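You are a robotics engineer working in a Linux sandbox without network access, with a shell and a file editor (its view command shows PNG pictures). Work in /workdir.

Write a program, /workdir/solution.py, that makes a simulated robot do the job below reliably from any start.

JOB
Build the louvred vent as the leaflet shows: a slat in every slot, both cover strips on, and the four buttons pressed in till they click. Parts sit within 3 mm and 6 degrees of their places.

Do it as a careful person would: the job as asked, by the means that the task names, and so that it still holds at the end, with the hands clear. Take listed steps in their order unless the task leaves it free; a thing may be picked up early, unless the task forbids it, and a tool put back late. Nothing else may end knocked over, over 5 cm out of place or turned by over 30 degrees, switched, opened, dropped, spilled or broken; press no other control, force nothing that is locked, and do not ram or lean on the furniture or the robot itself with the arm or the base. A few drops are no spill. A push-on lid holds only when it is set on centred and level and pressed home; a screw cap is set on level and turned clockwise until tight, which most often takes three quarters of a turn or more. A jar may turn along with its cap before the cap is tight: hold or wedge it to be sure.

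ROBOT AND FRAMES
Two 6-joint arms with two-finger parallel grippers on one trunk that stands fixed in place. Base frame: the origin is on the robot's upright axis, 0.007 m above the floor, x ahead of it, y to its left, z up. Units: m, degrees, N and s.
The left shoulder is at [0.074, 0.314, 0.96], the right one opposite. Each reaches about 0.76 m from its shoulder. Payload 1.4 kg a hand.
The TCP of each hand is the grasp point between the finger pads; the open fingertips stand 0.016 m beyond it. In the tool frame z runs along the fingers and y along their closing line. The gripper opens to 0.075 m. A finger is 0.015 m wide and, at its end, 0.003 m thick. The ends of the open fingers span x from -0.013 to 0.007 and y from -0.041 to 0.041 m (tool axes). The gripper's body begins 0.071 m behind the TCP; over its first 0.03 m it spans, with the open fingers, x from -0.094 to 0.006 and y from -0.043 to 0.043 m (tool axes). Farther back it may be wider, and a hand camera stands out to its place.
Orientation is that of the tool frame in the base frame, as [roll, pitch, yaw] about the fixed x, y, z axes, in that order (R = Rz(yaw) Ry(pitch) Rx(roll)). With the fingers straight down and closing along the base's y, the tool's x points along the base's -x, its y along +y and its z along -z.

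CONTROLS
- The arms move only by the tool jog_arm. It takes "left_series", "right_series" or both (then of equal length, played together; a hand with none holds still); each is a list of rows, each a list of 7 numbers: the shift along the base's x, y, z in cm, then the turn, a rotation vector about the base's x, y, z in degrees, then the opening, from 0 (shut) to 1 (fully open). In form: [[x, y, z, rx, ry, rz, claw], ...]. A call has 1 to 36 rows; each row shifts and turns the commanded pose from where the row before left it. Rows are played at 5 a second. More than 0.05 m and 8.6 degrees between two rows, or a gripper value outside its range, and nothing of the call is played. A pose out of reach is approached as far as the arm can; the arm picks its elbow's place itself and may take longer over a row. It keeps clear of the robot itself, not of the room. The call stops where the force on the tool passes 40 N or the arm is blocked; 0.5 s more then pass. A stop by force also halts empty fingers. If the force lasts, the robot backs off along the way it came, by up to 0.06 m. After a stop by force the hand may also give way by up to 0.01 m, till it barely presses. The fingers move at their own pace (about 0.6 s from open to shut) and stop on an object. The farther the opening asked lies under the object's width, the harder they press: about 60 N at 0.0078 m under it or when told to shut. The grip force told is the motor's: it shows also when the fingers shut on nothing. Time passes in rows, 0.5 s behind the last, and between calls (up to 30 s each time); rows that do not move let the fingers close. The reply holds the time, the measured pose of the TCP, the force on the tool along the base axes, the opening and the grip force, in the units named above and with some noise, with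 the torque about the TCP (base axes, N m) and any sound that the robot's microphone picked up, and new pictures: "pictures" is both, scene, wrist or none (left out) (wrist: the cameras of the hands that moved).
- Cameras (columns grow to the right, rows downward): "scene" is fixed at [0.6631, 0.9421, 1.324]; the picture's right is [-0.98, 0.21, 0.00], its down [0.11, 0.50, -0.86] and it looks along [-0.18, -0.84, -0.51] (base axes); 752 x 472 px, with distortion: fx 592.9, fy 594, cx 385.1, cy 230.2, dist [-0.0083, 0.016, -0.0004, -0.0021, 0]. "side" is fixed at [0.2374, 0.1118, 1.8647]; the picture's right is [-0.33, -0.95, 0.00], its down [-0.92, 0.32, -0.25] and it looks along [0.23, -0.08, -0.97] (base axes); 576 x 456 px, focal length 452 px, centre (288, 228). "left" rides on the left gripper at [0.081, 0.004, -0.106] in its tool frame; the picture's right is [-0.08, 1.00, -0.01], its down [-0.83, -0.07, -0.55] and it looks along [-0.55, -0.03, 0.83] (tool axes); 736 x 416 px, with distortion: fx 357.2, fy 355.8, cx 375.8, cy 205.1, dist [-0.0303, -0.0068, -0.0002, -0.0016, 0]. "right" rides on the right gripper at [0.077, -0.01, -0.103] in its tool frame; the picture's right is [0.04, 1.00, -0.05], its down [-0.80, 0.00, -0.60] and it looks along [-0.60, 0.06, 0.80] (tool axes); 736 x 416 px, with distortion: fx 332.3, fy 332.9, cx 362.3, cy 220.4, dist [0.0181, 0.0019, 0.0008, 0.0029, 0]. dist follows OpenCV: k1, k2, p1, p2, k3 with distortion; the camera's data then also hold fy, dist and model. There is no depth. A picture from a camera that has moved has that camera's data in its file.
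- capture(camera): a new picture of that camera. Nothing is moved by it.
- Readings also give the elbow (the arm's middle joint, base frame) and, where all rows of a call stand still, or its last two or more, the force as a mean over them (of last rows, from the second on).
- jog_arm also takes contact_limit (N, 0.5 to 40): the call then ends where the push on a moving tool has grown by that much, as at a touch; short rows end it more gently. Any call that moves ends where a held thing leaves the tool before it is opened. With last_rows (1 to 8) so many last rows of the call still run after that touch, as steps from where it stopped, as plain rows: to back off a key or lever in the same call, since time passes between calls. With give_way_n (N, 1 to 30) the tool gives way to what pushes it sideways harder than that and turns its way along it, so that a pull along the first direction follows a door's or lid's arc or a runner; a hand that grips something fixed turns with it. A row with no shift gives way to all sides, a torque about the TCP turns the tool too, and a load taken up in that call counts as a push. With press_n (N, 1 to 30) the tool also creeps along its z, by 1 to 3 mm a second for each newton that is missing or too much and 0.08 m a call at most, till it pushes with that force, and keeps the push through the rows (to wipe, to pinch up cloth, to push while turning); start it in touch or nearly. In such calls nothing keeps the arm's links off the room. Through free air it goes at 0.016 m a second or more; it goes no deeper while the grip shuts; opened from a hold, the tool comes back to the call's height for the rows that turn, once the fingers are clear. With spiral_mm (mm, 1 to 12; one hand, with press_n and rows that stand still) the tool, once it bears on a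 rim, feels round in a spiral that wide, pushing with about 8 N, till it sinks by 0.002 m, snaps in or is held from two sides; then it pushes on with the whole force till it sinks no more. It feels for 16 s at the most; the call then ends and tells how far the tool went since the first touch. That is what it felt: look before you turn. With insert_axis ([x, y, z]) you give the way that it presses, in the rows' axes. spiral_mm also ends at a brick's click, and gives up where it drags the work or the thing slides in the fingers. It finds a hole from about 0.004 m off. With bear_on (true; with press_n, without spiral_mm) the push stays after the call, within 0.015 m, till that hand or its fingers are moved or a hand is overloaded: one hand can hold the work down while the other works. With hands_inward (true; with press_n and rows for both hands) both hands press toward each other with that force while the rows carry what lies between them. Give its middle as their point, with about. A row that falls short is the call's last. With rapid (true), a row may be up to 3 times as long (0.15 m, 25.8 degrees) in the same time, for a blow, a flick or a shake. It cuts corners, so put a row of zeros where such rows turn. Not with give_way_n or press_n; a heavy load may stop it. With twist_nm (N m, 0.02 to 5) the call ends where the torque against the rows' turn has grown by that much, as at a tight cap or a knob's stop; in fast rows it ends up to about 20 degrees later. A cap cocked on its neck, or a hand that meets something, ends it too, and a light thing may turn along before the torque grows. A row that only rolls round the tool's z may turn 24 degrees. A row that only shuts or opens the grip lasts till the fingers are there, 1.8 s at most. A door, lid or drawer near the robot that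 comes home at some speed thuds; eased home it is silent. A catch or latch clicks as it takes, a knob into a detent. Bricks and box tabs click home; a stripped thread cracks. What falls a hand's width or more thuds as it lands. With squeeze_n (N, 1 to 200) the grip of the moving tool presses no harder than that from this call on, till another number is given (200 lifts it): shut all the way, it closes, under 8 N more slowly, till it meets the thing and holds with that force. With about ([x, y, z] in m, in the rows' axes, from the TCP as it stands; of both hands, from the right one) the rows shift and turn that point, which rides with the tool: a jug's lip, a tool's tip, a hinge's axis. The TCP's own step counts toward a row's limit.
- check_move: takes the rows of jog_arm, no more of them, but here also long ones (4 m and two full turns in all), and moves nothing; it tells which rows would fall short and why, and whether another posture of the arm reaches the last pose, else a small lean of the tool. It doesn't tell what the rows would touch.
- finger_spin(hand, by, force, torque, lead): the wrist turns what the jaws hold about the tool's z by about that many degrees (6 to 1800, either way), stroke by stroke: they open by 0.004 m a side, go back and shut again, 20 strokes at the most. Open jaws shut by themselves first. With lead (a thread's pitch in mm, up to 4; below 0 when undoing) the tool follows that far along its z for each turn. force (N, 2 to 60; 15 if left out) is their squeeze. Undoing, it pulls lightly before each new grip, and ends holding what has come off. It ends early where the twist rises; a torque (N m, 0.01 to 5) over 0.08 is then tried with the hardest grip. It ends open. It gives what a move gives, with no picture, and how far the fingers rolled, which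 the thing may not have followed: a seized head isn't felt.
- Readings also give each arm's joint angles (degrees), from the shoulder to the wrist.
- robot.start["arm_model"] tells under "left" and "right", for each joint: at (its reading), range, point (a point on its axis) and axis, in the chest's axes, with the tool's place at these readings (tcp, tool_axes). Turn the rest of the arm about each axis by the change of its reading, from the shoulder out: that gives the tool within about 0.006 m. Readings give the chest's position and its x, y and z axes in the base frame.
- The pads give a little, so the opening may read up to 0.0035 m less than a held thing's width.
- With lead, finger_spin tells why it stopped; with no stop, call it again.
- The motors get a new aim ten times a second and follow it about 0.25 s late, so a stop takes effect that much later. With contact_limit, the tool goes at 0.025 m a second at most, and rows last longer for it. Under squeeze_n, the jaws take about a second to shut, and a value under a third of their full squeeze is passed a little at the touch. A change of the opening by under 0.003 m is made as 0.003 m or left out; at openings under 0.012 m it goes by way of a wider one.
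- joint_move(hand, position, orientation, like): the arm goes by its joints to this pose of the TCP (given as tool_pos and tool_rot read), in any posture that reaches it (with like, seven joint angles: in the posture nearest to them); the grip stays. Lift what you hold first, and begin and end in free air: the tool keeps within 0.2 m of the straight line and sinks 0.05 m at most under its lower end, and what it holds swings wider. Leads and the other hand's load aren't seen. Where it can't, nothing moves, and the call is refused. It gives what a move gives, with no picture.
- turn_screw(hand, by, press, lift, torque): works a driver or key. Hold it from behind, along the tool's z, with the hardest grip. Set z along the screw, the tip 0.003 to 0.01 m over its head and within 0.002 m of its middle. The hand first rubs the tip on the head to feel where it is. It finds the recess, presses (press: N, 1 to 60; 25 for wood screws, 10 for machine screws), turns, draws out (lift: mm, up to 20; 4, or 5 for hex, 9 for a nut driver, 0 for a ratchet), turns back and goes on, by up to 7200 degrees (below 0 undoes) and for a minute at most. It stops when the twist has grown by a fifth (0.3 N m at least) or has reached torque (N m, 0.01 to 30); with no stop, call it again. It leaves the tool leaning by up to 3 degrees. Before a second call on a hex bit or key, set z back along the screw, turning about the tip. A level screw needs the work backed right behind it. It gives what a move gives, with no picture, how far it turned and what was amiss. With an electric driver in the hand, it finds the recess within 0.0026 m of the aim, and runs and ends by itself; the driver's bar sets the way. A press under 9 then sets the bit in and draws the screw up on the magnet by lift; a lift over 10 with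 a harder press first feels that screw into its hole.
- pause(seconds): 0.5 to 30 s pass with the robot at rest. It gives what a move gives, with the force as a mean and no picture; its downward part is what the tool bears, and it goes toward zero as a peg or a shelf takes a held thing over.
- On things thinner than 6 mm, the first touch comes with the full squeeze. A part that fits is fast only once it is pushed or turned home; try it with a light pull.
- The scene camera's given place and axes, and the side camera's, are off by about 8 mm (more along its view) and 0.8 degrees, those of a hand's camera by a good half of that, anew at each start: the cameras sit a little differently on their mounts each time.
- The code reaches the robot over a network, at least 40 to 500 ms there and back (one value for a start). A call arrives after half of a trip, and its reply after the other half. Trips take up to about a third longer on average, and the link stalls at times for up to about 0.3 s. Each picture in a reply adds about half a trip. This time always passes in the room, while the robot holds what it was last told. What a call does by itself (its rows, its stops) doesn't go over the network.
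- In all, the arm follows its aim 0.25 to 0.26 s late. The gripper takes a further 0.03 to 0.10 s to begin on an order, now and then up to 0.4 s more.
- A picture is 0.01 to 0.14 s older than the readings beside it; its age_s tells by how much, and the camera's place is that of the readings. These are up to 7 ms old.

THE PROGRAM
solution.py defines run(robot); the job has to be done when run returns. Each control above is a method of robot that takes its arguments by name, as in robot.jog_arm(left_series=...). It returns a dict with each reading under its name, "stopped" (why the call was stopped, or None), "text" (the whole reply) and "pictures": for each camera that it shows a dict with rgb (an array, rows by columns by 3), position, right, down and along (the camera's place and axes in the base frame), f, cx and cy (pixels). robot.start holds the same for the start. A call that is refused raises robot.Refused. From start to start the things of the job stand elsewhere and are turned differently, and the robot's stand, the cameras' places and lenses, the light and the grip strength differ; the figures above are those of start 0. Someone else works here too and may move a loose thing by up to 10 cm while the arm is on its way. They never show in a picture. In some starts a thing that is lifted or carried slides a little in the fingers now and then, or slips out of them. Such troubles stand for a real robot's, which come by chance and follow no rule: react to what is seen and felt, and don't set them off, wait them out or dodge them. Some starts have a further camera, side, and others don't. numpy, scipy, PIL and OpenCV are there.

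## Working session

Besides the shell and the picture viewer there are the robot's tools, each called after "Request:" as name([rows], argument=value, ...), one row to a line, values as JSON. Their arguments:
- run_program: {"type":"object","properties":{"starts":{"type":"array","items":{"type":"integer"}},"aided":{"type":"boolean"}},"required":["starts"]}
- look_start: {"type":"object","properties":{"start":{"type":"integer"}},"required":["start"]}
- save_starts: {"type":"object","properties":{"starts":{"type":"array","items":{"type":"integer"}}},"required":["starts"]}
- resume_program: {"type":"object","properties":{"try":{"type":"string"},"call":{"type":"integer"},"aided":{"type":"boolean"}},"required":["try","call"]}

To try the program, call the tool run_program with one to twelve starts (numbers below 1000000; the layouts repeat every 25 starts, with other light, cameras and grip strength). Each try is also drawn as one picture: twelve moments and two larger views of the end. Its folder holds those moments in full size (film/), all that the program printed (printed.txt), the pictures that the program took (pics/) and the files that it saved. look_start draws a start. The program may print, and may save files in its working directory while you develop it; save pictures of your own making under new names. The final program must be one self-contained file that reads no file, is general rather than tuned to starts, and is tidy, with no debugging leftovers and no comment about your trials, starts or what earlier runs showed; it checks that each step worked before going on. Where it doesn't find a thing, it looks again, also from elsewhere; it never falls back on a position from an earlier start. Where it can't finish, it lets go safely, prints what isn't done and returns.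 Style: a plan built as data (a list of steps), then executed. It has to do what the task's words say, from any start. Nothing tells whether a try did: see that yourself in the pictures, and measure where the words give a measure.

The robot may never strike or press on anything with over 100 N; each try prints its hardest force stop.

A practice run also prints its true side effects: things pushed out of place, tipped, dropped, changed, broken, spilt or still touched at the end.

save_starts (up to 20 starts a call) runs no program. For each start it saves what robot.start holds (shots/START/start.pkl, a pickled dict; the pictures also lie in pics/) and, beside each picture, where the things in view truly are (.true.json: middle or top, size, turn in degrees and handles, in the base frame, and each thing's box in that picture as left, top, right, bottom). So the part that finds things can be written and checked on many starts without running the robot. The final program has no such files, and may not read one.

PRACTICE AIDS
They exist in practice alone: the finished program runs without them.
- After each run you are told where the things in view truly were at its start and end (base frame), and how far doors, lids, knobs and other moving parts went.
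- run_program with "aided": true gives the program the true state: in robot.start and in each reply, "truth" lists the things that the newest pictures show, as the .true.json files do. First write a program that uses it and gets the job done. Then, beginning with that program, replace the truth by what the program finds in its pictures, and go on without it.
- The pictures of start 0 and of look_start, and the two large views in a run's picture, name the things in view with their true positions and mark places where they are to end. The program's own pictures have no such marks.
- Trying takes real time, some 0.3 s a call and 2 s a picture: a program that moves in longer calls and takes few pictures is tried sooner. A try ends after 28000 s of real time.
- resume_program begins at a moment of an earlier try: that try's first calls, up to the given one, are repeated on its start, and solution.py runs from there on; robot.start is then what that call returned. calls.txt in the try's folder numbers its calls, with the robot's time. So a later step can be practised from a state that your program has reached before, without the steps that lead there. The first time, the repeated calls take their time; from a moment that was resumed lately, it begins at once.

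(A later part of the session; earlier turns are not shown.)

```bash
cd /workdir && cat dev/src/a_head.py dev/src/b_solids.py dev/src/c_parts.py
```

```text
"""Builds the louvred vent: seven slats, two cover strips, four buttons.

All places are measured with the hand cameras by fitting solid models of the
parts to the edges in the pictures. The arms are soft, so every part is led
home by touch, with light pushes against the faces that guide it.
"""
import itertools

import cv2
import numpy as np
from scipy.spatial import ConvexHull
from scipy.spatial.transform import Rotation

MM = 0.001
DEG = np.pi / 180
X, Y, Z = np.eye(3)


# ---------------------------------------------------------------- poses

def unit(v):
    return v / np.linalg.norm(v, axis=-1, keepdims=True)


def rot(vector):
    return cv2.Rodrigues(np.asarray(vector, float))[0]


def rotvec(matrix):
    axis = (matrix - matrix.T)[[2, 0, 1], [1, 2, 0]] / 2
    sine, cosine = np.linalg.norm(axis), (np.trace(matrix) - 1) / 2
    if cosine < -0.9:
        return Rotation.from_matrix(matrix).as_rotvec()
    return axis * np.arctan2(sine, cosine) / max(sine, 1e-12)


def squared(axes):
    """The rotation nearest to three rounded axes."""
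    return Rotation.from_matrix(np.array(axes).T).as_matrix()


def pose(position=(0, 0, 0), rotation=None):
    t = np.eye(4)
    t[:3, 3] = position
    if rotation is not None:
        t[:3, :3] = rotation
    return t


def inv(t):
    return pose(-t[:3, :3].T @ t[:3, 3], t[:3, :3].T)


def carry(t, points):
    return np.asarray(points, float) @ t[:3, :3].T + t[:3, 3]


def nudge(t, twist):
    """The pose shifted by twist[:3] and turned in place by twist[3:]."""
    return pose(t[:3, 3] + twist[:3], rot(twist[3:]) @ t[:3, :3])


def offset(t, origin):
    """The twist that nudges origin to t."""
    return np.r_[t[:3, 3] - origin[:3, 3], rotvec(t[:3, :3] @ origin[:3, :3].T)]


def cross_matrix(v):
    return np.array([[0, -v[2], v[1]], [v[2], 0, -v[0]], [-v[1], v[0], 0]])


def spread(shift_mm, turn_deg, axes=None):
    """Covariance of a twist from its deviations along and about three axes."""
    s = np.r_[np.ones(3) * shift_mm * MM, np.ones(3) * turn_deg * DEG]
    both = np.kron(np.eye(2), np.eye(3) if axes is None else axes)
    return both @ np.diag(s ** 2) @ both.T


# ---------------------------------------------------------------- solid models

NOTHING, BOARD, RED, PALE, BEECH, HOLE, TABLE, ROBOT, FINGER = range(9)

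# Usual look of each material: log brightness, log red/green, log green/blue.
LOOKS = np.array([[0.5, 0.2, 0.2], [0.0, 0.20, 0.08], [0.2, 0.68, 0.06], [0.75, 0.19, 0.36], [0.8, 0.32, 0.26],
                  [-0.6, 0.5, 0.05], [0.9, 0.16, 0.4], [0.0, 0.1, 0.05], [-0.4, 0.05, -0.05]])
DOUBT = np.zeros_like(LOOKS)
DOUBT[[NOTHING, ROBOT]] = 0.25, 0.15, 0.15


class Solid:
    """A convex piece, given by its corners in mm."""

    def __init__(self, corners, material, rounded=False):
        self.corners = np.array(corners, float) * MM
        self.material = material
        self.middle = self.corners.mean(axis=0)
        self.radius = np.linalg.norm(self.corners - self.middle, axis=1).max()
        hull = ConvexHull(self.corners)
        _, first, face = np.unique(np.round(hull.equations, 5) + 0.0, axis=0,
                                   return_index=True, return_inverse=True)
        self.planes = hull.equations[first]
        self.edges = []
        for i, (simplex, neighbours) in enumerate(zip(hull.simplices, hull.neighbors)):
            for k, j in enumerate(neighbours):
                a, b = self.planes[face[i], :3], self.planes[face[j], :3]
                if i < j and a @ b < 0.99999:
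                    outline_only = material == FINGER or rounded and a @ b > 0.6
                    self.edges.append((*self.corners[np.delete(simplex, k)], a, b, outline_only))


def box(xs, ys, zs, material):
    return Solid([(x, y, z) for x in xs for y in ys for z in zs], material)


def lathe(x, y, profile, material, sides=16):
    """A turned piece about an upright axis; profile lists (radius, height)."""
    angles = np.arange(sides) * 2 * np.pi / sides
    return Solid([(x + r * np.cos(a), y + r * np.sin(a), z) for r, z in profile for a in angles],
                 material, rounded=True)


def hole(x, y, z, radius):
    return lathe(x, y, [(radius, z - 0.03), (radius, z + 0.03)], HOLE)


def clipped(polygon, *limits):
    """The part of a convex polygon where normal . point <= level for all limits."""
    for normal, level in limits:
        points, polygon = np.array(polygon, float), []
        for p, q in zip(points, np.roll(points, -1, axis=0)):
            a, b = p @ normal - level, q @ normal - level
            if a <= 0:
                polygon.append(p)
            if a * b < 0:
                polygon.append(p + (q - p) * a / (a - b))
    return polygon


def along_edges(solids, spacing):
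    """Rows of: a point on an edge, the step to the next, the two faces' normals, outline only."""
    rows = []
    for solid in solids:
        for p, q, a, b, outline_only in solid.edges:
            count = max(1, int(round(np.linalg.norm(q - p) / spacing)))
            rows += [np.r_[p + (q - p) * (i + 0.5) / count, (q - p) / count, a, b, outline_only]
                     for i in range(count)]
    return np.array(rows).reshape(-1, 13)


class Shape:
    """Solids that move together, with points along their edges."""

    def __init__(self, solids, spacing=2 * MM):
        self.solids = solids
        rows = along_edges([s for s in solids if s.material not in (ROBOT, TABLE)], spacing)
        self.points, self.steps, self.side_a, self.side_b = np.split(rows[:, :12], 4, axis=1)
        self.soft = rows[:, 12] > 0
        self.hard = [s for s in solids if s.material != HOLE]
        feelers = np.concatenate([s.corners for s in self.hard] + [along_edges(self.hard, 5 * MM)[:, :3]])
        self.feelers = feelers[np.unique(np.round(feelers / (2 * MM)), axis=0, return_index=True)[1]]
        self.middles = np.array([s.middle for s in self.hard])
        self.radii = np.array([s.radius for s in self.hard])


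class Body:
    """A shape at a place; with a covariance, the fit may move it."""

    def __init__(self, shape, place=None, covariance=None):
        self.shape = shape
        self.place = np.eye(4) if place is None else place
        self.covariance = covariance


def cast(bodies, eye, rays):
    """First hits of unit rays: distance, material, normal and index of the body."""
    count = len(rays)
    depth = np.full(count, 9.0)
    material = np.zeros(count, int)
    normal = np.zeros((count, 3))
    owner = np.full(count, -1)
    for index, body in enumerate(bodies):
        turn = body.place[:3, :3]
        origin, local = carry(inv(body.place), eye), rays @ turn
        for solid in body.shape.solids:
            towards = unit(solid.corners - origin)
            axis = unit(towards.mean(axis=0))
            cone = (towards @ axis).min()
            near = np.flatnonzero(local @ axis >= cone) if cone > 0 else np.arange(count)
            if not len(near):
                continue
            slope = local[near] @ solid.planes[:, :3].T + 1e-12
            t = -(solid.planes[:, :3] @ origin + solid.planes[:, 3]) / slope
            entries = np.where(slope < 0, t, -9)
            entry = entries.max(axis=1)
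            hit = (entry <= np.where(slope > 0, t, 9).min(axis=1)) & (entry > 0) & (entry < depth[near])
            near = near[hit]
            depth[near], material[near], owner[near] = entry[hit], solid.material, index
            normal[near] = solid.planes[entries[hit].argmax(axis=1), :3] @ turn.T
    return depth, material, normal, owner



def clearance(some, others, enough=0.03):
    """About how far two groups of bodies are apart; below zero they overlap."""
    for a, b in [(a, b) for a in some for b in others]:
        for probe, target in ((a, b), (b, a)):
            points = carry(inv(target.place) @ probe.place, probe.shape.feelers)
            shape = target.shape
            outside = np.maximum(points.min(axis=0) - shape.middles, shape.middles - points.max(axis=0))
            for i in np.flatnonzero(np.linalg.norm(np.maximum(outside, 0), axis=1) - shape.radii < enough):
                planes = shape.hard[i].planes
                enough = min(enough, (points @ planes[:, :3].T + planes[:, 3]).max(axis=1).min())
    return enough

# ---------------------------------------------------------------- the kit
# Sizes in mm. The jig's axes: origin on the board under the frame's middle,
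# x along the slats away from the robot, y to the left, z up.

PIXEL_CENTRE = 0.5
FRAME_TOP = 41.8
TABLE_TOP = -7.0
SLOT_ANGLE = 49.5 * DEG
SLOT_DOWN = np.array([0, np.cos(SLOT_ANGLE), -np.sin(SLOT_ANGLE)])
SLOT_FACE = np.array([0, np.sin(SLOT_ANGLE), np.cos(SLOT_ANGLE)])
SLOT_MIDDLES = [np.array([0, 32.0 * k - 0.2, 22.7]) for k in range(-3, 4)]
SLAT_SIZE = np.array([148.6, 6.4, 41.4])
STRIP_SIZE = np.array([29.8, 276.0, 9.6])
RAIL_X, PIN_Y, BUTTON_Y = 82.0, 55.0, 118.0
BUTTON_HEAD = 16.0
FINGERTIP = np.array([7.0, 0.0, 16.0])     # the fingers' front corner, in the tool's axes
SIGHT = np.array([-np.sin(18 * DEG), 0, np.cos(18 * DEG)])     # a hand camera's clearest line, in the tool's axes
FIELD = np.array([0.85, 0.47])


def frame_solids():
    face, down = SLOT_FACE[1:], SLOT_DOWN[1:]
    outline = [(-138, 0), (138, 0), (138, FRAME_TOP), (-138, FRAME_TOP)]
    walls = [middle[1:] @ face for middle in SLOT_MIDDLES] + [1e3]
    teeth = [clipped(outline, (face, walls[0] - 3.85))]
    for k, middle in enumerate(SLOT_MIDDLES):
        lower, upper = walls[k] - 3.85, walls[k] + 3.85
        lip = (upper - FRAME_TOP * face[1]) / face[0] + 2.3
        teeth.append(clipped(outline, (-face, -upper), (face, walls[k + 1] - 3.85), ((-1, 0), -lip)))
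        teeth.append(clipped(outline, (face, upper), (-face, -lower), (-down, -(middle[1:] @ down + 21))))
    solids = []
    for s in (-1, 1):
        solids.append(box((s * 75.1, s * 95), (-138, 138), (0, FRAME_TOP), RED))
        solids.append(box((-67.1, 67.1), (s * 118.2, s * 138), (0, FRAME_TOP), RED))
        solids += [Solid([(s * x, y, z) for x in (67.1, 75.1) for y, z in tooth], RED) for tooth in teeth]
        for t in (-1, 1):
            solids.append(hole(s * RAIL_X, t * BUTTON_Y, FRAME_TOP, 4.3))
            pin = [(3, FRAME_TOP), (3, FRAME_TOP + 5.3), (1.2, FRAME_TOP + 9.3)]
            solids.append(lathe(s * RAIL_X, t * PIN_Y, pin, BEECH, 12))
    return solids


def jig_solids():
    solids = [box((-170, 149.5), (-400, 400), (-0.2, 0), BOARD),
              box((-170, 149.5), (-400, 400), (TABLE_TOP, -0.2), TABLE),
              box((-220, 220), (-460, 460), (-40, TABLE_TOP), TABLE),
              box((-99.5, 79.5), (-366, -338.6), (0, 24), PALE)]
    for s in (-1, 1):
        solids += [box((s * 69.8, s * 107.5), (t * 112.8, t * 150.5), (0, 7.8), PALE) for t in (-1, 1)]
        solids.append(box((s * 43.1, s * 56.9), (167.5, 388.5), (0, 19.4), PALE))
        solids.append(box((s * 90 - 15, s * 90 - 5), (-295, -178), (0, 7.8), PALE))
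    return solids


def strip_solids():
    x, y, z = STRIP_SIZE / 2
    return [box((-x, x), (-y, y), (-z, z), RED)] + [
        hole(0, t * along, s * z, radius) for s in (-1, 1) for t in (-1, 1)
        for along, radius in ((BUTTON_Y, 4.55), (PIN_Y, 3.3))]


def button_solids():
    """A button about the middle of its head, stem down."""
    head = [(8.2 * np.cos(a), 8.2 * np.sin(a)) for a in np.radians([-40, -20, 0, 20, 40, 60, 80])]
    stem = [(4, -5), (4, -22), (2.5, -25)]
    return [lathe(0, 0, head, BEECH, 20), lathe(0, 0, stem, BEECH, 12)]


def finger_solids(side, material, margin):
    """A finger of the shut gripper, in the tool's axes."""
    sections = [[(x + margin * dx, side * (y + margin * dy), z + margin * (z > 0))
                 for x, y, dx, dy in ((7, inner, 1, -1), (7, outer, 1, 1), (back, inner, -1, -1),
                                      (back, inner + thickness, -1, 1))]
                for z, inner, outer, back, thickness in ((16, 0, 2.7, -4.3, 1.5), (-11, 1.2, 7.6, -33.6, 1.5),
                                                         (-42, 0.5, 20.5, -62, 1.5), (-72, 0, 28, -94, 20))]
    return [Solid(a + b, material) for a, b in zip(sections, sections[1:])]


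def palm_solids():
    camera = [(x, y, z) for x, z in ((101, -92), (60, -118), (114, -113), (76, -141)) for y in (-26, 26)]
    return [box((-96, 8), (-45, 45), (-135, -69), ROBOT), box((-80, -8), (-36, 36), (-260, -135), ROBOT),
            box((0, 76), (-22, 22), (-160, -122), ROBOT), Solid(camera, ROBOT)]


FRAME = Shape(frame_solids())
JIG = Shape(jig_solids())
BACKDROP = Shape([box((215, 400), (-250, 250), (-40, 20), TABLE), box((260, 400), (-250, 250), (20, 300), TABLE)])
SLAT = Shape([box(*np.outer(SLAT_SIZE / 2, (-1, 1)), PALE)])
STRIP = Shape(strip_solids())
BUTTON = Shape(button_solids(), 1 * MM)
PALM = Shape(palm_solids())
JAWS = [Shape(finger_solids(side, ROBOT, 1.0)) for side in (-1, 1)]
FINGERTIPS = [Shape(finger_solids(side, FINGER, 0.0)[:2]) for side in (-1, 1)]
FINGER_ROOTS = Shape([box((-100, 12), (-90, 90), (-80, -36), ROBOT)])

RACK_PLACES = [pose(np.array([0, 182.2 + 32 * k, 26.8]) * MM) for k in range(7)]
SLOT_PLACES = [pose(middle * MM, np.c_[X, SLOT_FACE, -SLOT_DOWN]) for middle in SLOT_MIDDLES]
BLOCK_PLACES = [pose(np.array([x, -352.3, 29]) * MM) for x in (-85, -35, 15, 65)]



def gripper(tool, gap, fingers=JAWS):
    return [Body(shape, tool @ pose(Y * side * gap / 2)) for side, shape in zip((-1, 1), fingers)] + [Body(PALM, tool)]
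```

```bash
cd /workdir && cat dev/src/d_vision.py dev/src/e_arm.py
```

```text
# ---------------------------------------------------------------- pictures

BOLD_REACH = 22     # a wider search heeds only the outlines of frame and board


def looks_of(rgb):
    r, g, b = np.moveaxis(np.asarray(rgb, np.float32) + 6, -1, 0)
    return np.stack([np.log(r + g + b), np.log(r / g), np.log(g / b)], axis=-1)


def camera_pose(picture):
    return pose(picture["position"], squared([picture["right"], picture["down"], picture["along"]]))


class View:
    """A picture, the place of its camera, and the robot's parts that hide some of it."""

    def __init__(self, picture, place, covariance=None, screens=()):
        self.image = cv2.GaussianBlur(picture["rgb"].astype(np.float32), (0, 0), 0.6)
        self.focal = np.array([picture["f"], picture.get("fy", picture["f"])])
        self.centre = np.array([picture["cx"], picture["cy"]]) - PIXEL_CENTRE
        self.dist = np.array(picture.get("dist", np.zeros(5)), float)
        self.size = np.array(self.image.shape[1::-1])
        self.place, self.covariance = place, covariance
        self.screens = list(screens)

    def project(self, points):
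        """Pixels of points; those behind or far beside the camera land outside."""
        local = (np.asarray(points) - self.place[:3, 3]) @ self.place[:3, :3]
        x, y = np.moveaxis(np.clip(local[..., :2] / np.maximum(local[..., 2:], 1e-4), -1.5, 1.5), -1, 0)
        k1, k2, p1, p2, k3 = self.dist
        r = np.minimum(x * x + y * y, 2.0)
        gain = 1 + r * (k1 + r * (k2 + r * k3))
        bent = np.stack([x * gain + 2 * p1 * x * y + p2 * (r + 2 * x * x),
                         y * gain + p1 * (r + 2 * y * y) + 2 * p2 * x * y], axis=-1)
        return np.where(local[..., 2:] > 0.01, bent * self.focal + self.centre, -1e3)

    def rays(self, pixels):
        flat = (np.asarray(pixels, float).reshape(-1, 1, 2) - self.centre) / self.focal
        flat = cv2.undistortPoints(flat, np.eye(3), self.dist)[:, 0]
        return unit(np.c_[flat, np.ones(len(flat))]) @ self.place[:3, :3].T

    def inside(self, pixels, margin=3):
        return np.all((pixels >= margin) & (pixels <= self.size - 1 - margin), axis=-1)

    def colours(self, pixels):
        grid = np.asarray(pixels, np.float32)
        flat = grid.reshape(len(grid), -1, 2)
        seen = cv2.remap(self.image, flat, None, cv2.INTER_LINEAR, borderMode=cv2.BORDER_REPLICATE)
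        return seen.reshape(grid.shape[:-1] + (3,))

    def trace(self, bodies, rays):
        screens = [Body(s.shape, self.place @ s.place) for s in self.screens]
        return cast(list(bodies) + screens, self.place[:3, 3], rays)

    def expected(self, bodies, step=4):
        """Pictures of the material, the body and the upward slope that each pixel should show."""
        grid = np.stack(np.meshgrid(*(np.arange(0, n, step) + (step - 1) / 2 for n in self.size)), axis=-1)
        _, material, normal, owner = self.trace(bodies, self.rays(grid))
        return [np.kron(v.reshape(grid.shape[:2]), np.ones((step, step), int))[:self.size[1], :self.size[0]]
                for v in (material, owner, normal[:, 2])]


class Edges:
    """The models' edges that a view should show, and the steps of colour found across them."""

    def __init__(self, view, bodies, reach):
        self.view, self.reach = view, reach
        eye = view.place[:3, 3]
        parts = [self.facing(view, body, index) for index, body in enumerate(bodies)]
        local, points, across, owner = (np.concatenate(p) for p in zip(*parts))
        self.count = len(points)
        if not self.count:
            return
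        pixels = view.project(points)
        probes = np.concatenate([pixels + across * s for s in (-1.0, 1.0, -3.0, 3.0)])
        rays = np.concatenate([unit(points - eye), view.rays(probes)])
        depth, material, normal, _ = (a.reshape((5, len(points)) + a.shape[1:])
                                      for a in view.trace(bodies, rays))
        distance = np.linalg.norm(points - eye, axis=1)
        clear = (depth[0] > distance - 0.5 * MM) & np.all((material != ROBOT) | (depth > distance), axis=0)
        differs = (material[1] != material[2]) | (np.sum(normal[1] * normal[2], axis=1) < 0.75)
        plain = (material[1] == material[3]) & (material[2] == material[4])
        keep = clear & differs & plain
        if reach > BOLD_REACH:
            keep &= (material[1] != material[2]) & ~np.isin(material[1:3], (PALE, BEECH, HOLE)).any(axis=0)
        self.local, self.owner, self.across = local[keep], owner[keep], across[keep]
        self.pixels, self.materials = pixels[keep], material[1:3, keep]
        self.count = int(keep.sum())
        if self.count:
            self.search()

    @staticmethod
    def facing(view, body, index):
        shape = body.shape
        sight = carry(inv(body.place), view.place[:3, 3]) - shape.points
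        a, b = np.sum(sight * shape.side_a, axis=1) > 0, np.sum(sight * shape.side_b, axis=1) > 0
        front = np.flatnonzero(np.where(shape.soft, a != b, a | b))
        pixels = view.project(carry(body.place, shape.points[front]))
        step = view.project(carry(body.place, (shape.points + shape.steps)[front])) - pixels
        length = np.linalg.norm(step, axis=1)
        keep = view.inside(pixels, 5) & (front * 0.618034 % 1 < length / 4) & (length < 100)
        local = shape.points[front[keep]]
        across = step[keep, ::-1] * [-1, 1] / length[keep, None]
        return local, carry(body.place, local), across, np.full(len(local), index)

    def search(self):
        """Scores every offset across each edge by how well its step of colour fits."""
        steps = np.arange(-self.reach - 3, self.reach + 4)
        line = self.pixels[:, None] + steps[:, None] * self.across[:, None]
        along = 1.3 * self.across[:, None, ::-1] * [1, -1]
        profile = sum(self.view.colours(line + along * t) for t in (-1, 0, 1)) / 3
        slope = np.linalg.norm(profile[:, 2:] - profile[:, :-2], axis=2)[:, 1:-1]
        before, here, after = slope[:, :-2], slope[:, 1:-1], slope[:, 2:]
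        one, other = (profile[:, :-6] + profile[:, 1:-5]) / 2, (profile[:, 6:] + profile[:, 5:-1]) / 2
        change = looks_of(other) - looks_of(one)
        wanted = (LOOKS[self.materials[1]] - LOOKS[self.materials[0]])[:, None]
        doubt = DOUBT[self.materials].sum(axis=0)[:, None]
        misfit = (change - wanted) / (np.array([0.5, 0.11, 0.12]) + 0.25 * np.abs(wanted) + doubt)
        contrast = here / (0.05 * (one + other).mean(axis=2) + 4)
        score = np.exp(-0.5 * np.sum(misfit ** 2, axis=2)) * contrast ** 2 / (1 + contrast ** 2)
        score *= (here >= before) & (here > after) & self.view.inside(line[:, 3:-3], 1)
        score *= np.where(self.materials[0] == self.materials[1], 0.6, 1.0)[:, None]
        fine = 0.5 * (before - after) / np.minimum(before - 2 * here + after, -1e-6)
        best = np.argsort(-score, axis=1)[:, :5]
        self.profile = score
        self.scores = np.take_along_axis(score, best, axis=1)
        self.offsets = np.take_along_axis(steps[3:-3] + np.clip(fine, -0.5, 0.5), best, axis=1)

    def compare(self, bodies, sigma):
        """Weights, pixel errors, and the pixel motion for a shift of each edge point."""
        view = self.view
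        points = np.empty_like(self.local)
        for index, body in enumerate(bodies):
            mine = self.owner == index
            points[mine] = carry(body.place, self.local[mine])
        moved = np.sum((view.project(points) - self.pixels) * self.across, axis=1)
        errors = self.offsets - moved[:, None]
        belief = self.scores * np.exp(-0.5 * (errors / sigma) ** 2)
        total = belief.sum(axis=1)
        error = np.sum(belief * errors, axis=1) / (total + 1e-9)
        local = (points - view.place[:3, 3]) @ view.place[:3, :3]
        side = self.across * view.focal / local[:, 2:]
        motion = np.c_[side, -np.sum(side * local[:, :2], axis=1) / local[:, 2]] @ view.place[:3, :3].T
        return total / (total + 0.12), error, points, motion


class Fit:
    """Moves the views and bodies that have a covariance until the edges agree."""

    def __init__(self, views, bodies, reaches=(10, 5, 3), priors=None):
        self.views, self.bodies = views, bodies
        self.free = [v for v in views + bodies if v.covariance is not None]
        self.priors = priors or [v.place for v in self.free]
        for reach in reaches:
            self.edges = [e for e in (Edges(view, bodies, reach) for view in views) if e.count]
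            for sigma in np.geomspace(reach * 0.5, max(0.7, reach * 0.15), 7):
                self.step(sigma)

    def step(self, sigma):
        size = 6 * len(self.free)
        normal, pull = np.zeros((size, size)), np.zeros(size)
        for edges in self.edges:
            weight, error, points, motion = edges.compare(self.bodies, sigma)
            rows = np.zeros((edges.count, size))
            for i, item in enumerate(self.free):
                sign = -1.0 if item is edges.view else (
                    (edges.owner == self.bodies.index(item))[:, None] if item in self.bodies else 0.0)
                rows[:, 6 * i:6 * i + 6] = sign * np.c_[motion, np.cross(points - item.place[:3, 3], motion)]
            weight = weight / (1.5 + 0.4 * sigma) ** 2
            normal += rows.T @ (rows * weight[:, None])
            pull += rows.T @ (weight * error)
        self.information = normal.copy()
        for i, (item, prior) in enumerate(zip(self.free, self.priors)):
            part = slice(6 * i, 6 * i + 6)
            firmness = np.linalg.inv(item.covariance)
            normal[part, part] += firmness
            pull[part] += firmness @ offset(prior, item.place)
        self.covariance = np.linalg.inv(normal)
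        for item, twist in zip(self.free, (self.covariance @ pull).reshape(-1, 6)):
            item.place = nudge(item.place, twist)

    def uncertainty(self, item):
        i = 6 * self.free.index(item)
        return self.covariance[i:i + 6, i:i + 6]

    def support(self, body=None, view=None):
        """How many edge points should show, and the share of them that was found."""
        found = [np.zeros(0)]
        for edges in self.edges:
            if view in (None, edges.view):
                weight = edges.compare(self.bodies, 1.0)[0]
                found.append(weight if body is None else weight[edges.owner == self.bodies.index(body)])
        found = np.concatenate(found)
        return len(found), found.sum() / max(1, len(found))


def best_fit(views, bodies, reaches, tries, plenty=1.0):
    """The best of fits begun from scattered guesses; it stops early at a support of plenty."""
    free = [item for item in views + bodies if item.covariance is not None]
    priors = [item.place for item in free]
    chance, best = np.random.default_rng(0), None
    for attempt in range(tries):
        for item, prior in zip(free, priors):
            item.place = nudge(prior, chance.multivariate_normal(np.zeros(6), item.covariance) * (attempt > 0))
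        fit = Fit(views, bodies, reaches, priors)
        merit = np.mean([fit.support(item if item in bodies else None, item if item in views else None)[1]
                         for item in [b for b in bodies if b in free] or views])
        if best is None or merit > best[0]:
            best = merit, fit, [item.place for item in free]
        if merit >= plenty:
            break
    for item, place in zip(free, best[2]):
        item.place = place
    return best[1]


def sample(view, image, points, places):
    """An image's values at the points, for each of many places of them; NaN outside it."""
    world = np.einsum("pij,nj->pni", places[:, :3, :3], points) + places[:, None, :3, 3]
    pixels = view.project(world).astype(np.float32)
    return cv2.remap(image, pixels, None, cv2.INTER_NEAREST, borderValue=(np.nan,) * 4)


def peaks(places, scores, count, apart):
    """The best places that lie apart from each other."""
    found, scores = [], np.nan_to_num(scores, nan=-9.0)
    marks = np.c_[places[:, :3, 3], 0.1 * places[:, :3, 0]]
    for _ in range(count):
        i = scores.argmax()
        found.append((scores[i], places[i]))
        scores = np.where(np.linalg.norm(marks - marks[i], axis=1) < apart, -9.0, scores)
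    return found


def level_places(xs, ys, z, yaws):
    return np.array([pose((x, y, z), turn) for turn in (rot(Z * yaw * DEG) for yaw in yaws) for x in xs for y in ys])


def guess_jig(view):
    """Likely places of the jig: a red frame on a dark board on a light table."""
    def ring(x, y, z, count):
        s = np.linspace(-1, 1, count)
        return [(a * x, b * y, z) for t in s for a, b in ((t, -1), (t, 1), (-1, t), (1, t))]

    frame = ring(84, 128, FRAME_TOP, 12)
    board = [(x, y, 0) for x in (-150, -125, 130) for y in np.linspace(-140, 380, 12)] + ring(20, 50, 0, 3)
    table = [(x - 10, y, z) for x, y, z in ring(182, 422, -10, 10)]
    wanted = np.repeat(LOOKS[[RED, BOARD, TABLE], :2], [len(frame), len(board), len(table)], axis=0)
    image = looks_of(cv2.GaussianBlur(view.image, (0, 0), 2))[..., :2].copy()
    image[view.expected([])[0] == ROBOT] = np.nan
    places = level_places(np.arange(0.42, 0.7, 0.012), np.arange(-0.3, 0.3, 0.012), 0.75, np.arange(-24, 25, 3))
    seen = sample(view, image, np.array(frame + board + table) * MM, places)
    shown = np.isfinite(seen)
    count = shown.sum(axis=1, keepdims=True) + 1e-6
    a, b = (np.where(shown, v - np.where(shown, v, 0).sum(axis=1, keepdims=True) / count, 0) for v in (seen, wanted))
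    match = (a * b).sum(axis=1) / np.sqrt((a * a).sum(axis=1) * (b * b).sum(axis=1) + 1e-6)
    return [place for _, place in peaks(places, match @ [0.4, 0.6] * count[:, 0, 0] ** 0.3, 5, 0.018)]


# ---------------------------------------------------------------- arms

JOINTS = [0, 1, 3, 4, 5, 6]
FULL_GAP = 0.075
SLACK = np.array([0.15, 0.42, 0.3, 0.3, 0.22, 0.22]) * DEG     # how far friction holds a joint back
STIFFNESS = np.array([80.0, 80.0, 80.0, 10.0, 10.0, 10.0])     # N m per radian
PLAY = 0.16 * DEG
DOWN = np.diag([-1.0, 1.0, -1.0])


def pointing(yaw=0.0, pitch=0.0):
    """The tool pointing down, then pitched forward and turned left (degrees)."""
    return rot(Z * yaw * DEG) @ rot(-Y * pitch * DEG) @ DOWN


class Arm:
    """One arm's kinematics in the base frame, its readings, and what it was last told."""

    def __init__(self, name, start):
        self.name = name
        model = start["arm_model"][name]
        chest = pose(start["chest position"], squared(start["chest axes"]))
        self.rest = np.radians(model["at"])[JOINTS]
        self.limits = np.radians(model["range"])[JOINTS]
        self.limits[2, 0] = 22 * DEG     # a straighter elbow follows its aim poorly
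        self.points = carry(chest, np.array(model["point"])[JOINTS])
        self.axes = unit(np.array(model["axis"])[JOINTS]) @ chest[:3, :3].T
        self.rest_tool = chest @ pose(model["tcp"], squared(model["tool_axes"]))
        self.joints, self.play = self.rest, np.zeros(6)
        self.read(start)
        self.aim = self.joints.copy()
        self.claw = min(1.0, self.gap / FULL_GAP)

    def read(self, reply):
        turn = Rotation.from_euler("xyz", reply[self.name + "_tool_rot"], degrees=True).as_matrix()
        self.reading = pose(reply[self.name + "_tool_pos"], turn)
        joints = self.solve(self.reading, np.radians(reply[self.name + "_joint angles"])[JOINTS], -30 * DEG)[0]
        self.play = np.clip(self.play + (joints - self.joints) / PLAY, -1, 1)
        self.joints = joints
        self.gap = reply[self.name + "_finger_gap"]
        self.force = np.array(reply.get(self.name + "_mean force", reply[self.name + "_ft_force"]), float)

    def chain(self, joints):
        """The tool's pose, and a point and the direction of each joint's axis."""
        turn, shift, points, axes = np.eye(3), np.zeros(3), [], []
        for point, axis, angle in zip(self.points, self.axes, joints - self.rest):
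            points.append(turn @ point + shift)
            axes.append(turn @ axis)
            turn = turn @ rot(axis * angle)
            shift = points[-1] - turn @ point
        return pose(shift, turn) @ self.rest_tool, np.array(points), np.array(axes)

    def forward(self, joints):
        return self.chain(joints)[0]

    def jacobian(self, joints):
        tool, points, axes = self.chain(joints)
        return tool, np.c_[np.cross(axes, tool[:3, 3] - points), axes].T

    def weights(self, joints):
        """Roughly the torque that the arm's weight puts on each joint."""
        tool, points, axes = self.chain(joints)
        places = np.array([(points[1] + points[2]) / 2, (points[2] + points[3]) / 2, points[3], points[4],
                           points[5], carry(tool, [-0.04, 0, -0.1])])
        borne = np.array([1.2, 1.2, 0.45, 0.4, 0.4, 0.6]) * (np.array([1, 2, 2, 3, 4, 5]) >= np.arange(6)[:, None])
        levers = borne @ places - borne.sum(axis=1)[:, None] * points
        return 9.81 * np.sum(np.cross(levers, -Z) * axes, axis=1)

    def solve(self, tool, joints, margin=1 * DEG):
        """The joints nearest to reaching a pose, and by how much they miss it."""
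        scale = np.array([1, 1, 1, 0.2, 0.2, 0.2])
        for _ in range(30):
            here, jacobian = self.jacobian(joints)
            error = offset(tool, here) * scale
            if np.linalg.norm(error) < 1e-5:
                break
            jacobian = jacobian * scale[:, None]
            step = np.linalg.solve(jacobian.T @ jacobian + 1e-5 * np.eye(6), jacobian.T @ error)
            step *= min(1, 0.5 / np.abs(step).max())
            before, joints = joints, np.clip(joints + step, self.limits[:, 0] + margin, self.limits[:, 1] - margin)
            if np.abs(joints - before).max() < 1e-4 and np.linalg.norm(error) > 1e-3:
                break
        return joints, np.linalg.norm(error)

    def posture_toward(self, point):
        """A relaxed posture from which to solve for poses near a point."""
        reach = point - self.points[0]
        return np.array([np.arctan2(reach[1], reach[0]), 45 * DEG, 70 * DEG, 45 * DEG, 90 * DEG, 0])

    def rows_to(self, joints, pace):
        """Rows that lead the aim to these joints, starting and ending gently."""
        marks = [self.forward(self.aim + (joints - self.aim) * s) for s in np.linspace(0, 1, 7)]
        moves = np.array([offset(b, a) for a, b in zip(marks, marks[1:])])
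        need = 6 * max(np.linalg.norm(moves[:, :3], axis=1).max() / (0.04 * pace),
                       np.linalg.norm(moves[:, 3:], axis=1).max() / (7.5 * DEG * pace))
        count = int(np.ceil(need + 1e-9))
        shares = np.ones(count) if count < 3 else np.r_[0.35, 0.7, np.ones(count - 2), 0.65, 0.3]
        marks = [self.forward(self.aim + (joints - self.aim) * s) for s in np.r_[0, np.cumsum(shares) / shares.sum()]]
        self.aim = joints
        return [np.r_[offset(b, a) * np.repeat([100, 1 / DEG], 3), self.claw].tolist()
                for a, b in zip(marks, marks[1:])]

    def still(self, count=1):
        return [[0.0] * 6 + [self.claw]] * count
```

```bash
cd /workdir && cat dev/src/f_hands.py dev/src/g_cell.py
```

```text
# ---------------------------------------------------------------- calibration
# A hand's errors, in rows of six: joint offsets, sag per N m, backlash, and its camera's twist about the TCP.

TWIST_UNITS = np.repeat([MM, DEG], 3)
USUAL_ERRORS = np.array([[0, 0, 0, 1.3, 0, 0], [0, 0.04, 0.01, 0.35, 0.35, 0],
                         [-0.16, -0.05, -0.02, -0.02, -0.08, -0.06], [0, 0, 0, 0, 0, 0]]) * DEG
ERROR_RANGES = np.vstack([np.array([[1.2, 1, 1, 2.5, 2, 4], [0.001, 0.04, 0.03, 0.3, 0.3, 0.001],
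                                    [0.07, 0.07, 0.07, 0.1, 0.1, 0.1]]) * DEG,
                          np.repeat([0.6, 0.4], 3) * TWIST_UNITS])
JIG_RANGES = np.array([300, 300, 100, 0.6, 0.6, 30]) * TWIST_UNITS
UNMODELLED = spread(0.45, 0.12)


class Hand(Arm):
    """An arm with its camera, the errors of its readings, and the part it holds."""

    def __init__(self, name, start):
        super().__init__(name, start)
        self.errors = USUAL_ERRORS.copy()
        self.mount = self.find_mount(start["pictures"][name])
        self.part, self.grip = None, None
        self.adrift = True

    def find_mount(self, picture):
        """Where the camera sits on the tool, from the fingertips' outline in its picture."""
        told = inv(self.reading) @ camera_pose(picture)
        view = View(picture, told, spread(4, 0.4), [Body(FINGER_ROOTS, inv(told))])
        best_fit([view], gripper(np.eye(4), self.gap, FINGERTIPS)[:2], (20, 10, 4), tries=5)
        return view.place

    def loads(self, joints, play):
        return np.array([np.ones(6), self.weights(joints), play])

    def error_at(self, joints, play):
        return np.sum(self.errors[:3] * self.loads(joints, play), axis=0)

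    def camera_on_tool(self):
        return nudge(np.eye(4), self.errors[3]) @ self.mount


class Calibration:
    """The jig's place and both hands' errors, fitted to all that the cameras have seen."""

    def __init__(self, hands):
        self.hands = hands
        self.jig = np.eye(4)
        self.sightings = []
        self.firmness = 1 / np.r_[JIG_RANGES, np.tile(ERROR_RANGES.ravel(), len(hands))] ** 2
        self.covariance = np.diag(1 / self.firmness)

    def tool(self, hand, joints=None):
        """Where the tool truly is, in the jig's axes."""
        joints = hand.joints if joints is None else joints
        return inv(self.jig) @ hand.forward(joints + hand.error_at(joints, hand.play))

    def joints_for(self, hand, tool, near=None, margin=3 * DEG):
        """The readings at which the tool truly has this pose, or None if it is out of reach."""
        goal = self.jig @ tool
        true, miss = hand.solve(goal, hand.posture_toward(goal[:3, 3]) if near is None else near, margin - 8 * DEG)
        if miss > 1e-4:
            return None
        joints = true - hand.error_at(true, hand.play)
        joints = true - hand.error_at(joints, hand.play)
        inside = [np.all((q > hand.limits[:, 0] + m) & (q < hand.limits[:, 1] - m))
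                  for q, m in ((joints, margin), (true, margin - 3 * DEG))]
        return joints if all(inside) else None

    def camera(self, hand, joints, loads):
        """The camera's pose in the jig's axes, and how it moves with each unknown."""
        tool, points, axes = hand.chain(joints + np.sum(hand.errors[:3] * loads, axis=0))
        camera = tool @ hand.camera_on_tool()

        def swing(origin, turn):
            return np.block([[turn, -cross_matrix(camera[:3, 3] - origin) @ turn], [np.zeros((3, 3)), turn]])

        by_joint = np.c_[np.cross(axes, camera[:3, 3] - points), axes].T
        rates = np.zeros((6, len(self.firmness)))
        first = 6 + 24 * self.hands.index(hand)
        rates[:, :6] = -swing(self.jig[:3, 3], np.eye(3))
        rates[:, first:first + 24] = np.hstack([by_joint * load for load in loads] + [swing(tool[:3, 3], tool[:3, :3])])
        return inv(self.jig) @ camera, np.kron(np.eye(2), self.jig[:3, :3].T) @ rates

    def expect(self, hand):
        """Where the hand's camera should be now, and the covariance of that."""
        camera, rates = self.camera(hand, hand.joints, hand.loads(hand.joints, hand.play))
        return camera, rates @ self.covariance @ rates.T + UNMODELLED

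    def add(self, hand, seen, covariance):
        if not self.sightings:
            self.jig = self.expect(hand)[0] @ inv(seen)
        self.sightings.append((hand, hand.joints, hand.loads(hand.joints, hand.play), seen,
                               np.linalg.inv(covariance + UNMODELLED)))
        for trust in (1e3, 100, 20) if len(self.sightings) < 20 else (60, 20):
            self.refit(trust)

    def refit(self, trust):
        tilt = np.cross(Z, self.jig[:3, 2])
        strain = np.r_[0, 0, 0, tilt, np.ravel([hand.errors - USUAL_ERRORS for hand in self.hands])]
        normal, pull = np.diag(self.firmness), -self.firmness * strain
        for hand, joints, loads, seen, weight in self.sightings:
            camera, rates = self.camera(hand, joints, loads)
            error = offset(seen, camera)
            weight = weight / (1 + error @ weight @ error / trust)
            normal += rates.T @ weight @ rates
            pull += rates.T @ weight @ error
        self.covariance = np.linalg.inv(normal)
        step = self.covariance @ pull
        self.jig = nudge(self.jig, step[:6])
        for hand, change in zip(self.hands, step[6:].reshape(-1, 4, 6)):
            hand.errors += change


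# ---------------------------------------------------------------- the work cell

class Setback(Exception):
    """A step did not work out; it may be tried again."""


class Part(Body):
    """A loose part. Its width is what the fingers span; its seat is where it was fitted."""

    def __init__(self, name, shape, width, place=None):
        super().__init__(shape, place)
        self.name, self.width = name, width
        self.known = place is not None
        self.seat = None


class Cell:
    """The robot, the jig and the parts. All poses are true ones, in the jig's axes."""

    def __init__(self, robot):
        self.robot = robot
        self.hands = self.left, self.right = [Hand(name, robot.start) for name in ("left", "right")]
        self.calibration = Calibration(self.hands)
        self.fixtures = [Body(FRAME), Body(JIG)]
        self.slats = [Part("slat", SLAT, SLAT_SIZE[1] * MM, place) for place in RACK_PLACES]
        self.strips = [Part("strip", STRIP, STRIP_SIZE[0] * MM) for _ in range(2)]
        self.buttons = [Part("button", BUTTON, BUTTON_HEAD * MM, place) for place in BLOCK_PLACES]
        self.parts = self.slats + self.strips + self.buttons

    def other(self, hand):
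        return self.right if hand is self.left else self.left

    def tool(self, hand):
        return self.calibration.tool(hand)

    def joints_for(self, hand, tool, near=None):
        joints = self.calibration.joints_for(hand, tool, near, margin=0.5 * DEG)
        if joints is None:
            raise Setback(f"a pose is out of the {hand.name} hand's reach")
        return joints

    def reaches(self, hand, *tools):
        return all(self.calibration.joints_for(hand, tool) is not None for tool in tools)

    def bodies(self, without=()):
        return self.fixtures + [part for part in self.parts if part.known and part not in without]

    def obstacles(self, hand, without=()):
        other = self.other(hand)
        return self.bodies((hand.part, *without)) + gripper(self.tool(other), other.gap) + [Body(BACKDROP)]

    def moving(self, hand, tool, gap=None):
        load = [Body(hand.part.shape, tool @ hand.grip)] if hand.part else []
        return gripper(tool, hand.gap if gap is None else gap) + load

    # ------------------------------------------------------------ moving

    def take_in(self, reply):
        for hand in self.hands:
            hand.read(reply)
            if hand.part:
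                hand.part.place = self.tool(hand) @ hand.grip
        return reply

    def send(self, hand, rows):
        """Plays rows; raises if the call was cut short or a held part has gone."""
        told = ""
        for first in range(0, len(rows), 36):
            reply = self.take_in(self.robot.jog_arm(pictures="none", **{hand.name + "_series": rows[first:first + 36]}))
            told += reply["text"]
            if reply["stopped"] or "out of reach" in reply["text"]:
                hand.aim, hand.adrift = hand.joints, True
                self.check_grips()
                raise Setback(f"the {hand.name} hand was stopped: {reply['stopped']}")
        self.check_grips()
        return told

    def check_grips(self):
        for hand in self.hands:
            if hand.part and hand.gap < 0.25 * hand.part.width:
                part, hand.part = hand.part, None
                part.known = self.other(hand).part is part
                raise Setback(f"a {part.name} slipped out of the {hand.name} hand")

    def anchor(self, hand):
        """Gives the arm an absolute command, so that its aim is known exactly."""
        tool = hand.forward(hand.joints)
        aim, angles = hand.joints, np.degrees(np.insert(hand.joints, 2, 0))
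        self.take_in(self.robot.joint_move(
            hand=hand.name, position=tool[:3, 3].tolist(), like=angles.tolist(),
            orientation=Rotation.from_matrix(tool[:3, :3]).as_euler("xyz", degrees=True).tolist()))
        hand.aim, hand.adrift = aim, False

    def push_offset(self, hand, joints, force, point):
        """How far past its place each joint must be aimed for the tool to push with this force."""
        tool, jacobian = hand.jacobian(joints)
        force = self.calibration.jig[:3, :3] @ force
        return jacobian.T @ np.r_[force, np.cross(tool[:3, :3] @ point, force)] / STIFFNESS

    def lead(self, hand, *stages, pace=0.15, rest=1):
        """Leads the tool through stages: a pose, or a pose, a force to push with and where on the tool."""
        rows, joints = [], hand.joints
        for stage in stages:
            tool, *push = stage if isinstance(stage, tuple) else (stage,)
            before, joints = joints, self.joints_for(hand, tool, joints)
            aim = joints + SLACK * np.tanh((joints - before) / (0.12 * DEG))
            if push:
                aim = aim + self.push_offset(hand, joints, *push)
            rows += hand.rows_to(np.clip(aim, hand.limits[:, 0] - [0, 0, 7 * DEG, 0, 0, 0], hand.limits[:, 1]), pace)
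        return self.send(hand, rows + hand.still(rest))

    def miss(self, hand, tool, points=((0, 0, 0),), scale=(1, 1, 1)):
        """The worst distance of these points of the tool from where they should be."""
        return np.linalg.norm((carry(self.tool(hand), points) - carry(tool, points)) * scale, axis=1).max()

    def settle(self, hand, tool, tolerance, points=((0, 0, 0),), scale=(1, 1, 1), tries=6):
        """Corrects the pose until the joints' friction happens to leave it close enough."""
        for attempt in range(tries):
            if self.miss(hand, tool, points, scale) < tolerance * (1 + 0.5 * attempt / tries):
                return True
            self.lead(hand, tool)
        return self.miss(hand, tool, points, scale) < 1.5 * tolerance

    def relax(self, hand):
        """Takes all push off the tool."""
        self.send(hand, hand.rows_to(hand.joints, 0.5) + hand.still())

    def room_along(self, hand, route):
        """The least clearance on the way through these postures, away from the way's two ends."""
        obstacles, worst = self.obstacles(hand), 1.0
        ends = [self.calibration.tool(hand, route[i])[:3, 3] for i in (0, -1)]
        for a, b in zip(route, route[1:]):
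            for share in np.linspace(0, 1, 3 + int(np.abs(b - a).max() / (3 * DEG)))[1:]:
                tool = self.calibration.tool(hand, a + (b - a) * share)
                away = min(np.linalg.norm(tool[:3, 3] - end) for end in ends)
                worst = min(worst, clearance(self.moving(hand, tool), obstacles) - min(0.4 * away - 0.004, 0.02))
        return worst

    def travel(self, hand, tool, gap=None):
        """Goes to a pose through free air, rising on the way if need be."""
        if gap is not None:
            hand.claw = gap / FULL_GAP
        goal, here = self.joints_for(hand, tool), self.tool(hand)
        back = unit(carry(inv(self.calibration.jig), hand.points[0]) * [1, 1, 0] - tool[:3, 3] * [1, 1, 0])
        routes = []
        for first, last in ((0, 0), (0, 1), (1, 0), (1, 1), (0, 2), (2, 0), (2, 2), (3, 3)):
            vias = [self.calibration.joints_for(hand, pose(Z * 0.04 * n + back * 0.012 * n * (n - 1)) @ end)
                    for n, end in ((first, here), (last, tool)) if n]
            if all(via is not None for via in vias):
                route = [hand.joints, *vias, goal]
                routes.append((self.room_along(hand, route), route))
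                if routes[-1][0] > 0:
                    break
        room, route = max(routes, key=lambda entry: entry[0])
        if room < -0.02:
            raise Setback(f"the {hand.name} hand has no free way")
        route[-1] = goal + SLACK * np.tanh((goal - route[-2]) / (0.12 * DEG))
        self.send(hand, [row for joints in route[1:] for row in hand.rows_to(joints, 0.8)] + hand.still())
        if hand.adrift and clearance(self.moving(hand, self.tool(hand)), self.obstacles(hand)) > 0.02:
            self.anchor(hand)

    def shift(self, hand, *vectors, pace=0.3):
        """Moves the tool along straight legs."""
        here = self.tool(hand)
        self.lead(hand, *(pose(total) @ here for total in np.cumsum(vectors, axis=0)), pace=pace, rest=0)

    def set_gap(self, hand, gap):
        hand.claw = gap / FULL_GAP
        self.send(hand, hand.still(2))

    def grip(self, hand, part):
        """Shuts the fingers on a part and checks that it is between them."""
        self.set_gap(hand, 0.0)
        if not part.width - 0.0045 < hand.gap < part.width + 0.002:
            self.set_gap(hand, part.width + 0.012)
            return False
        hand.part, hand.grip = part, inv(self.tool(hand)) @ part.place
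        return True

    def release(self, hand, spare):
        part, hand.part = hand.part, None
        self.set_gap(hand, part.width + spare)

    # ------------------------------------------------------------ seeing

    def view(self, hand):
        picture = self.take_in(self.robot.capture(camera=hand.name))["pictures"][hand.name]
        place, covariance = self.calibration.expect(hand)
        screens = [Body(body.shape, inv(place) @ body.place)
                   for each in self.hands for body in gripper(self.tool(each), each.gap)]
        view = View(picture, place, covariance, screens if self.calibration.sightings else [])
        view.hand = hand
        return view

    def measure(self, views, doubts=None, tries=1):
        """Fits the views, and each part of doubts within its covariance; returns the fit."""
        doubts = doubts or {}
        for part, covariance in doubts.items():
            part.covariance = covariance
        if max(np.trace(view.covariance[:3, :3]) for view in views) > (3 * MM) ** 2:
            fit = best_fit(views, self.bodies(), (28, 10, 6, 3), 6, plenty=0.6)
        else:
            fit = best_fit(views, self.bodies(), (12, 6, 3) if doubts else (6, 3), tries, plenty=0.55)
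        for view in views:
            counts, shares = np.array([fit.support(body, view) for body in self.fixtures]).T
            if counts.sum() > 250 and counts @ shares > 0.42 * counts.sum():
                self.calibration.add(view.hand, view.place, fit.uncertainty(view))
        for part in doubts:
            part.covariance = None
        for hand in self.hands:
            if hand.part in doubts:
                hand.grip = inv(self.tool(hand)) @ hand.part.place
        return fit

    def look(self, hands, doubts=None, tries=1):
        return self.measure([self.view(hand) for hand in hands], doubts, tries)

    def vantage(self, hand, points, yaw, pitch=25, distance=0.2, keep_off=()):
        """A free pose, near the wished one, from which the hand's camera sees these points."""
        middle, camera = np.mean(points, axis=0), hand.camera_on_tool()
        obstacles, best = self.obstacles(hand) + list(keep_off), (-1e9, None)
        changes = sorted(itertools.product((0, -20, 20, -40, 40, -65, 65), (0, -12, 12, -24, 24), (0, 0.04, 0.09, 0.15)),
                         key=lambda change: np.linalg.norm(np.divide(change, (50, 30, 0.08))))
        for change in changes:
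            cost = np.linalg.norm(np.divide(change, (50, 30, 0.08)))
            if -cost < best[0]:
                break
            turn = pointing(yaw + change[0], pitch + change[1])
            tool = pose(middle - turn @ (camera[:3, 3] + SIGHT * (distance + change[2])), turn)
            if not self.reaches(hand, tool) or clearance(self.moving(hand, tool, FULL_GAP), obstacles) < 0.025:
                continue
            eye = tool @ camera
            rays = np.asarray(points) - eye[:3, 3]
            local = rays @ eye[:3, :3]
            depth = cast(obstacles + gripper(tool, FULL_GAP), eye[:3, 3], unit(rays))[0]
            seen = (depth > np.linalg.norm(rays, axis=1) - 4 * MM) & np.all(np.abs(local[:, :2]) < local[:, 2:] * FIELD, axis=1)
            best = max(best, (-cost - 6 * np.mean(~seen), tool), key=lambda entry: entry[0])
        if best[1] is None:
            raise Setback(f"the {hand.name} hand has no place to look from")
        return best[1]
```

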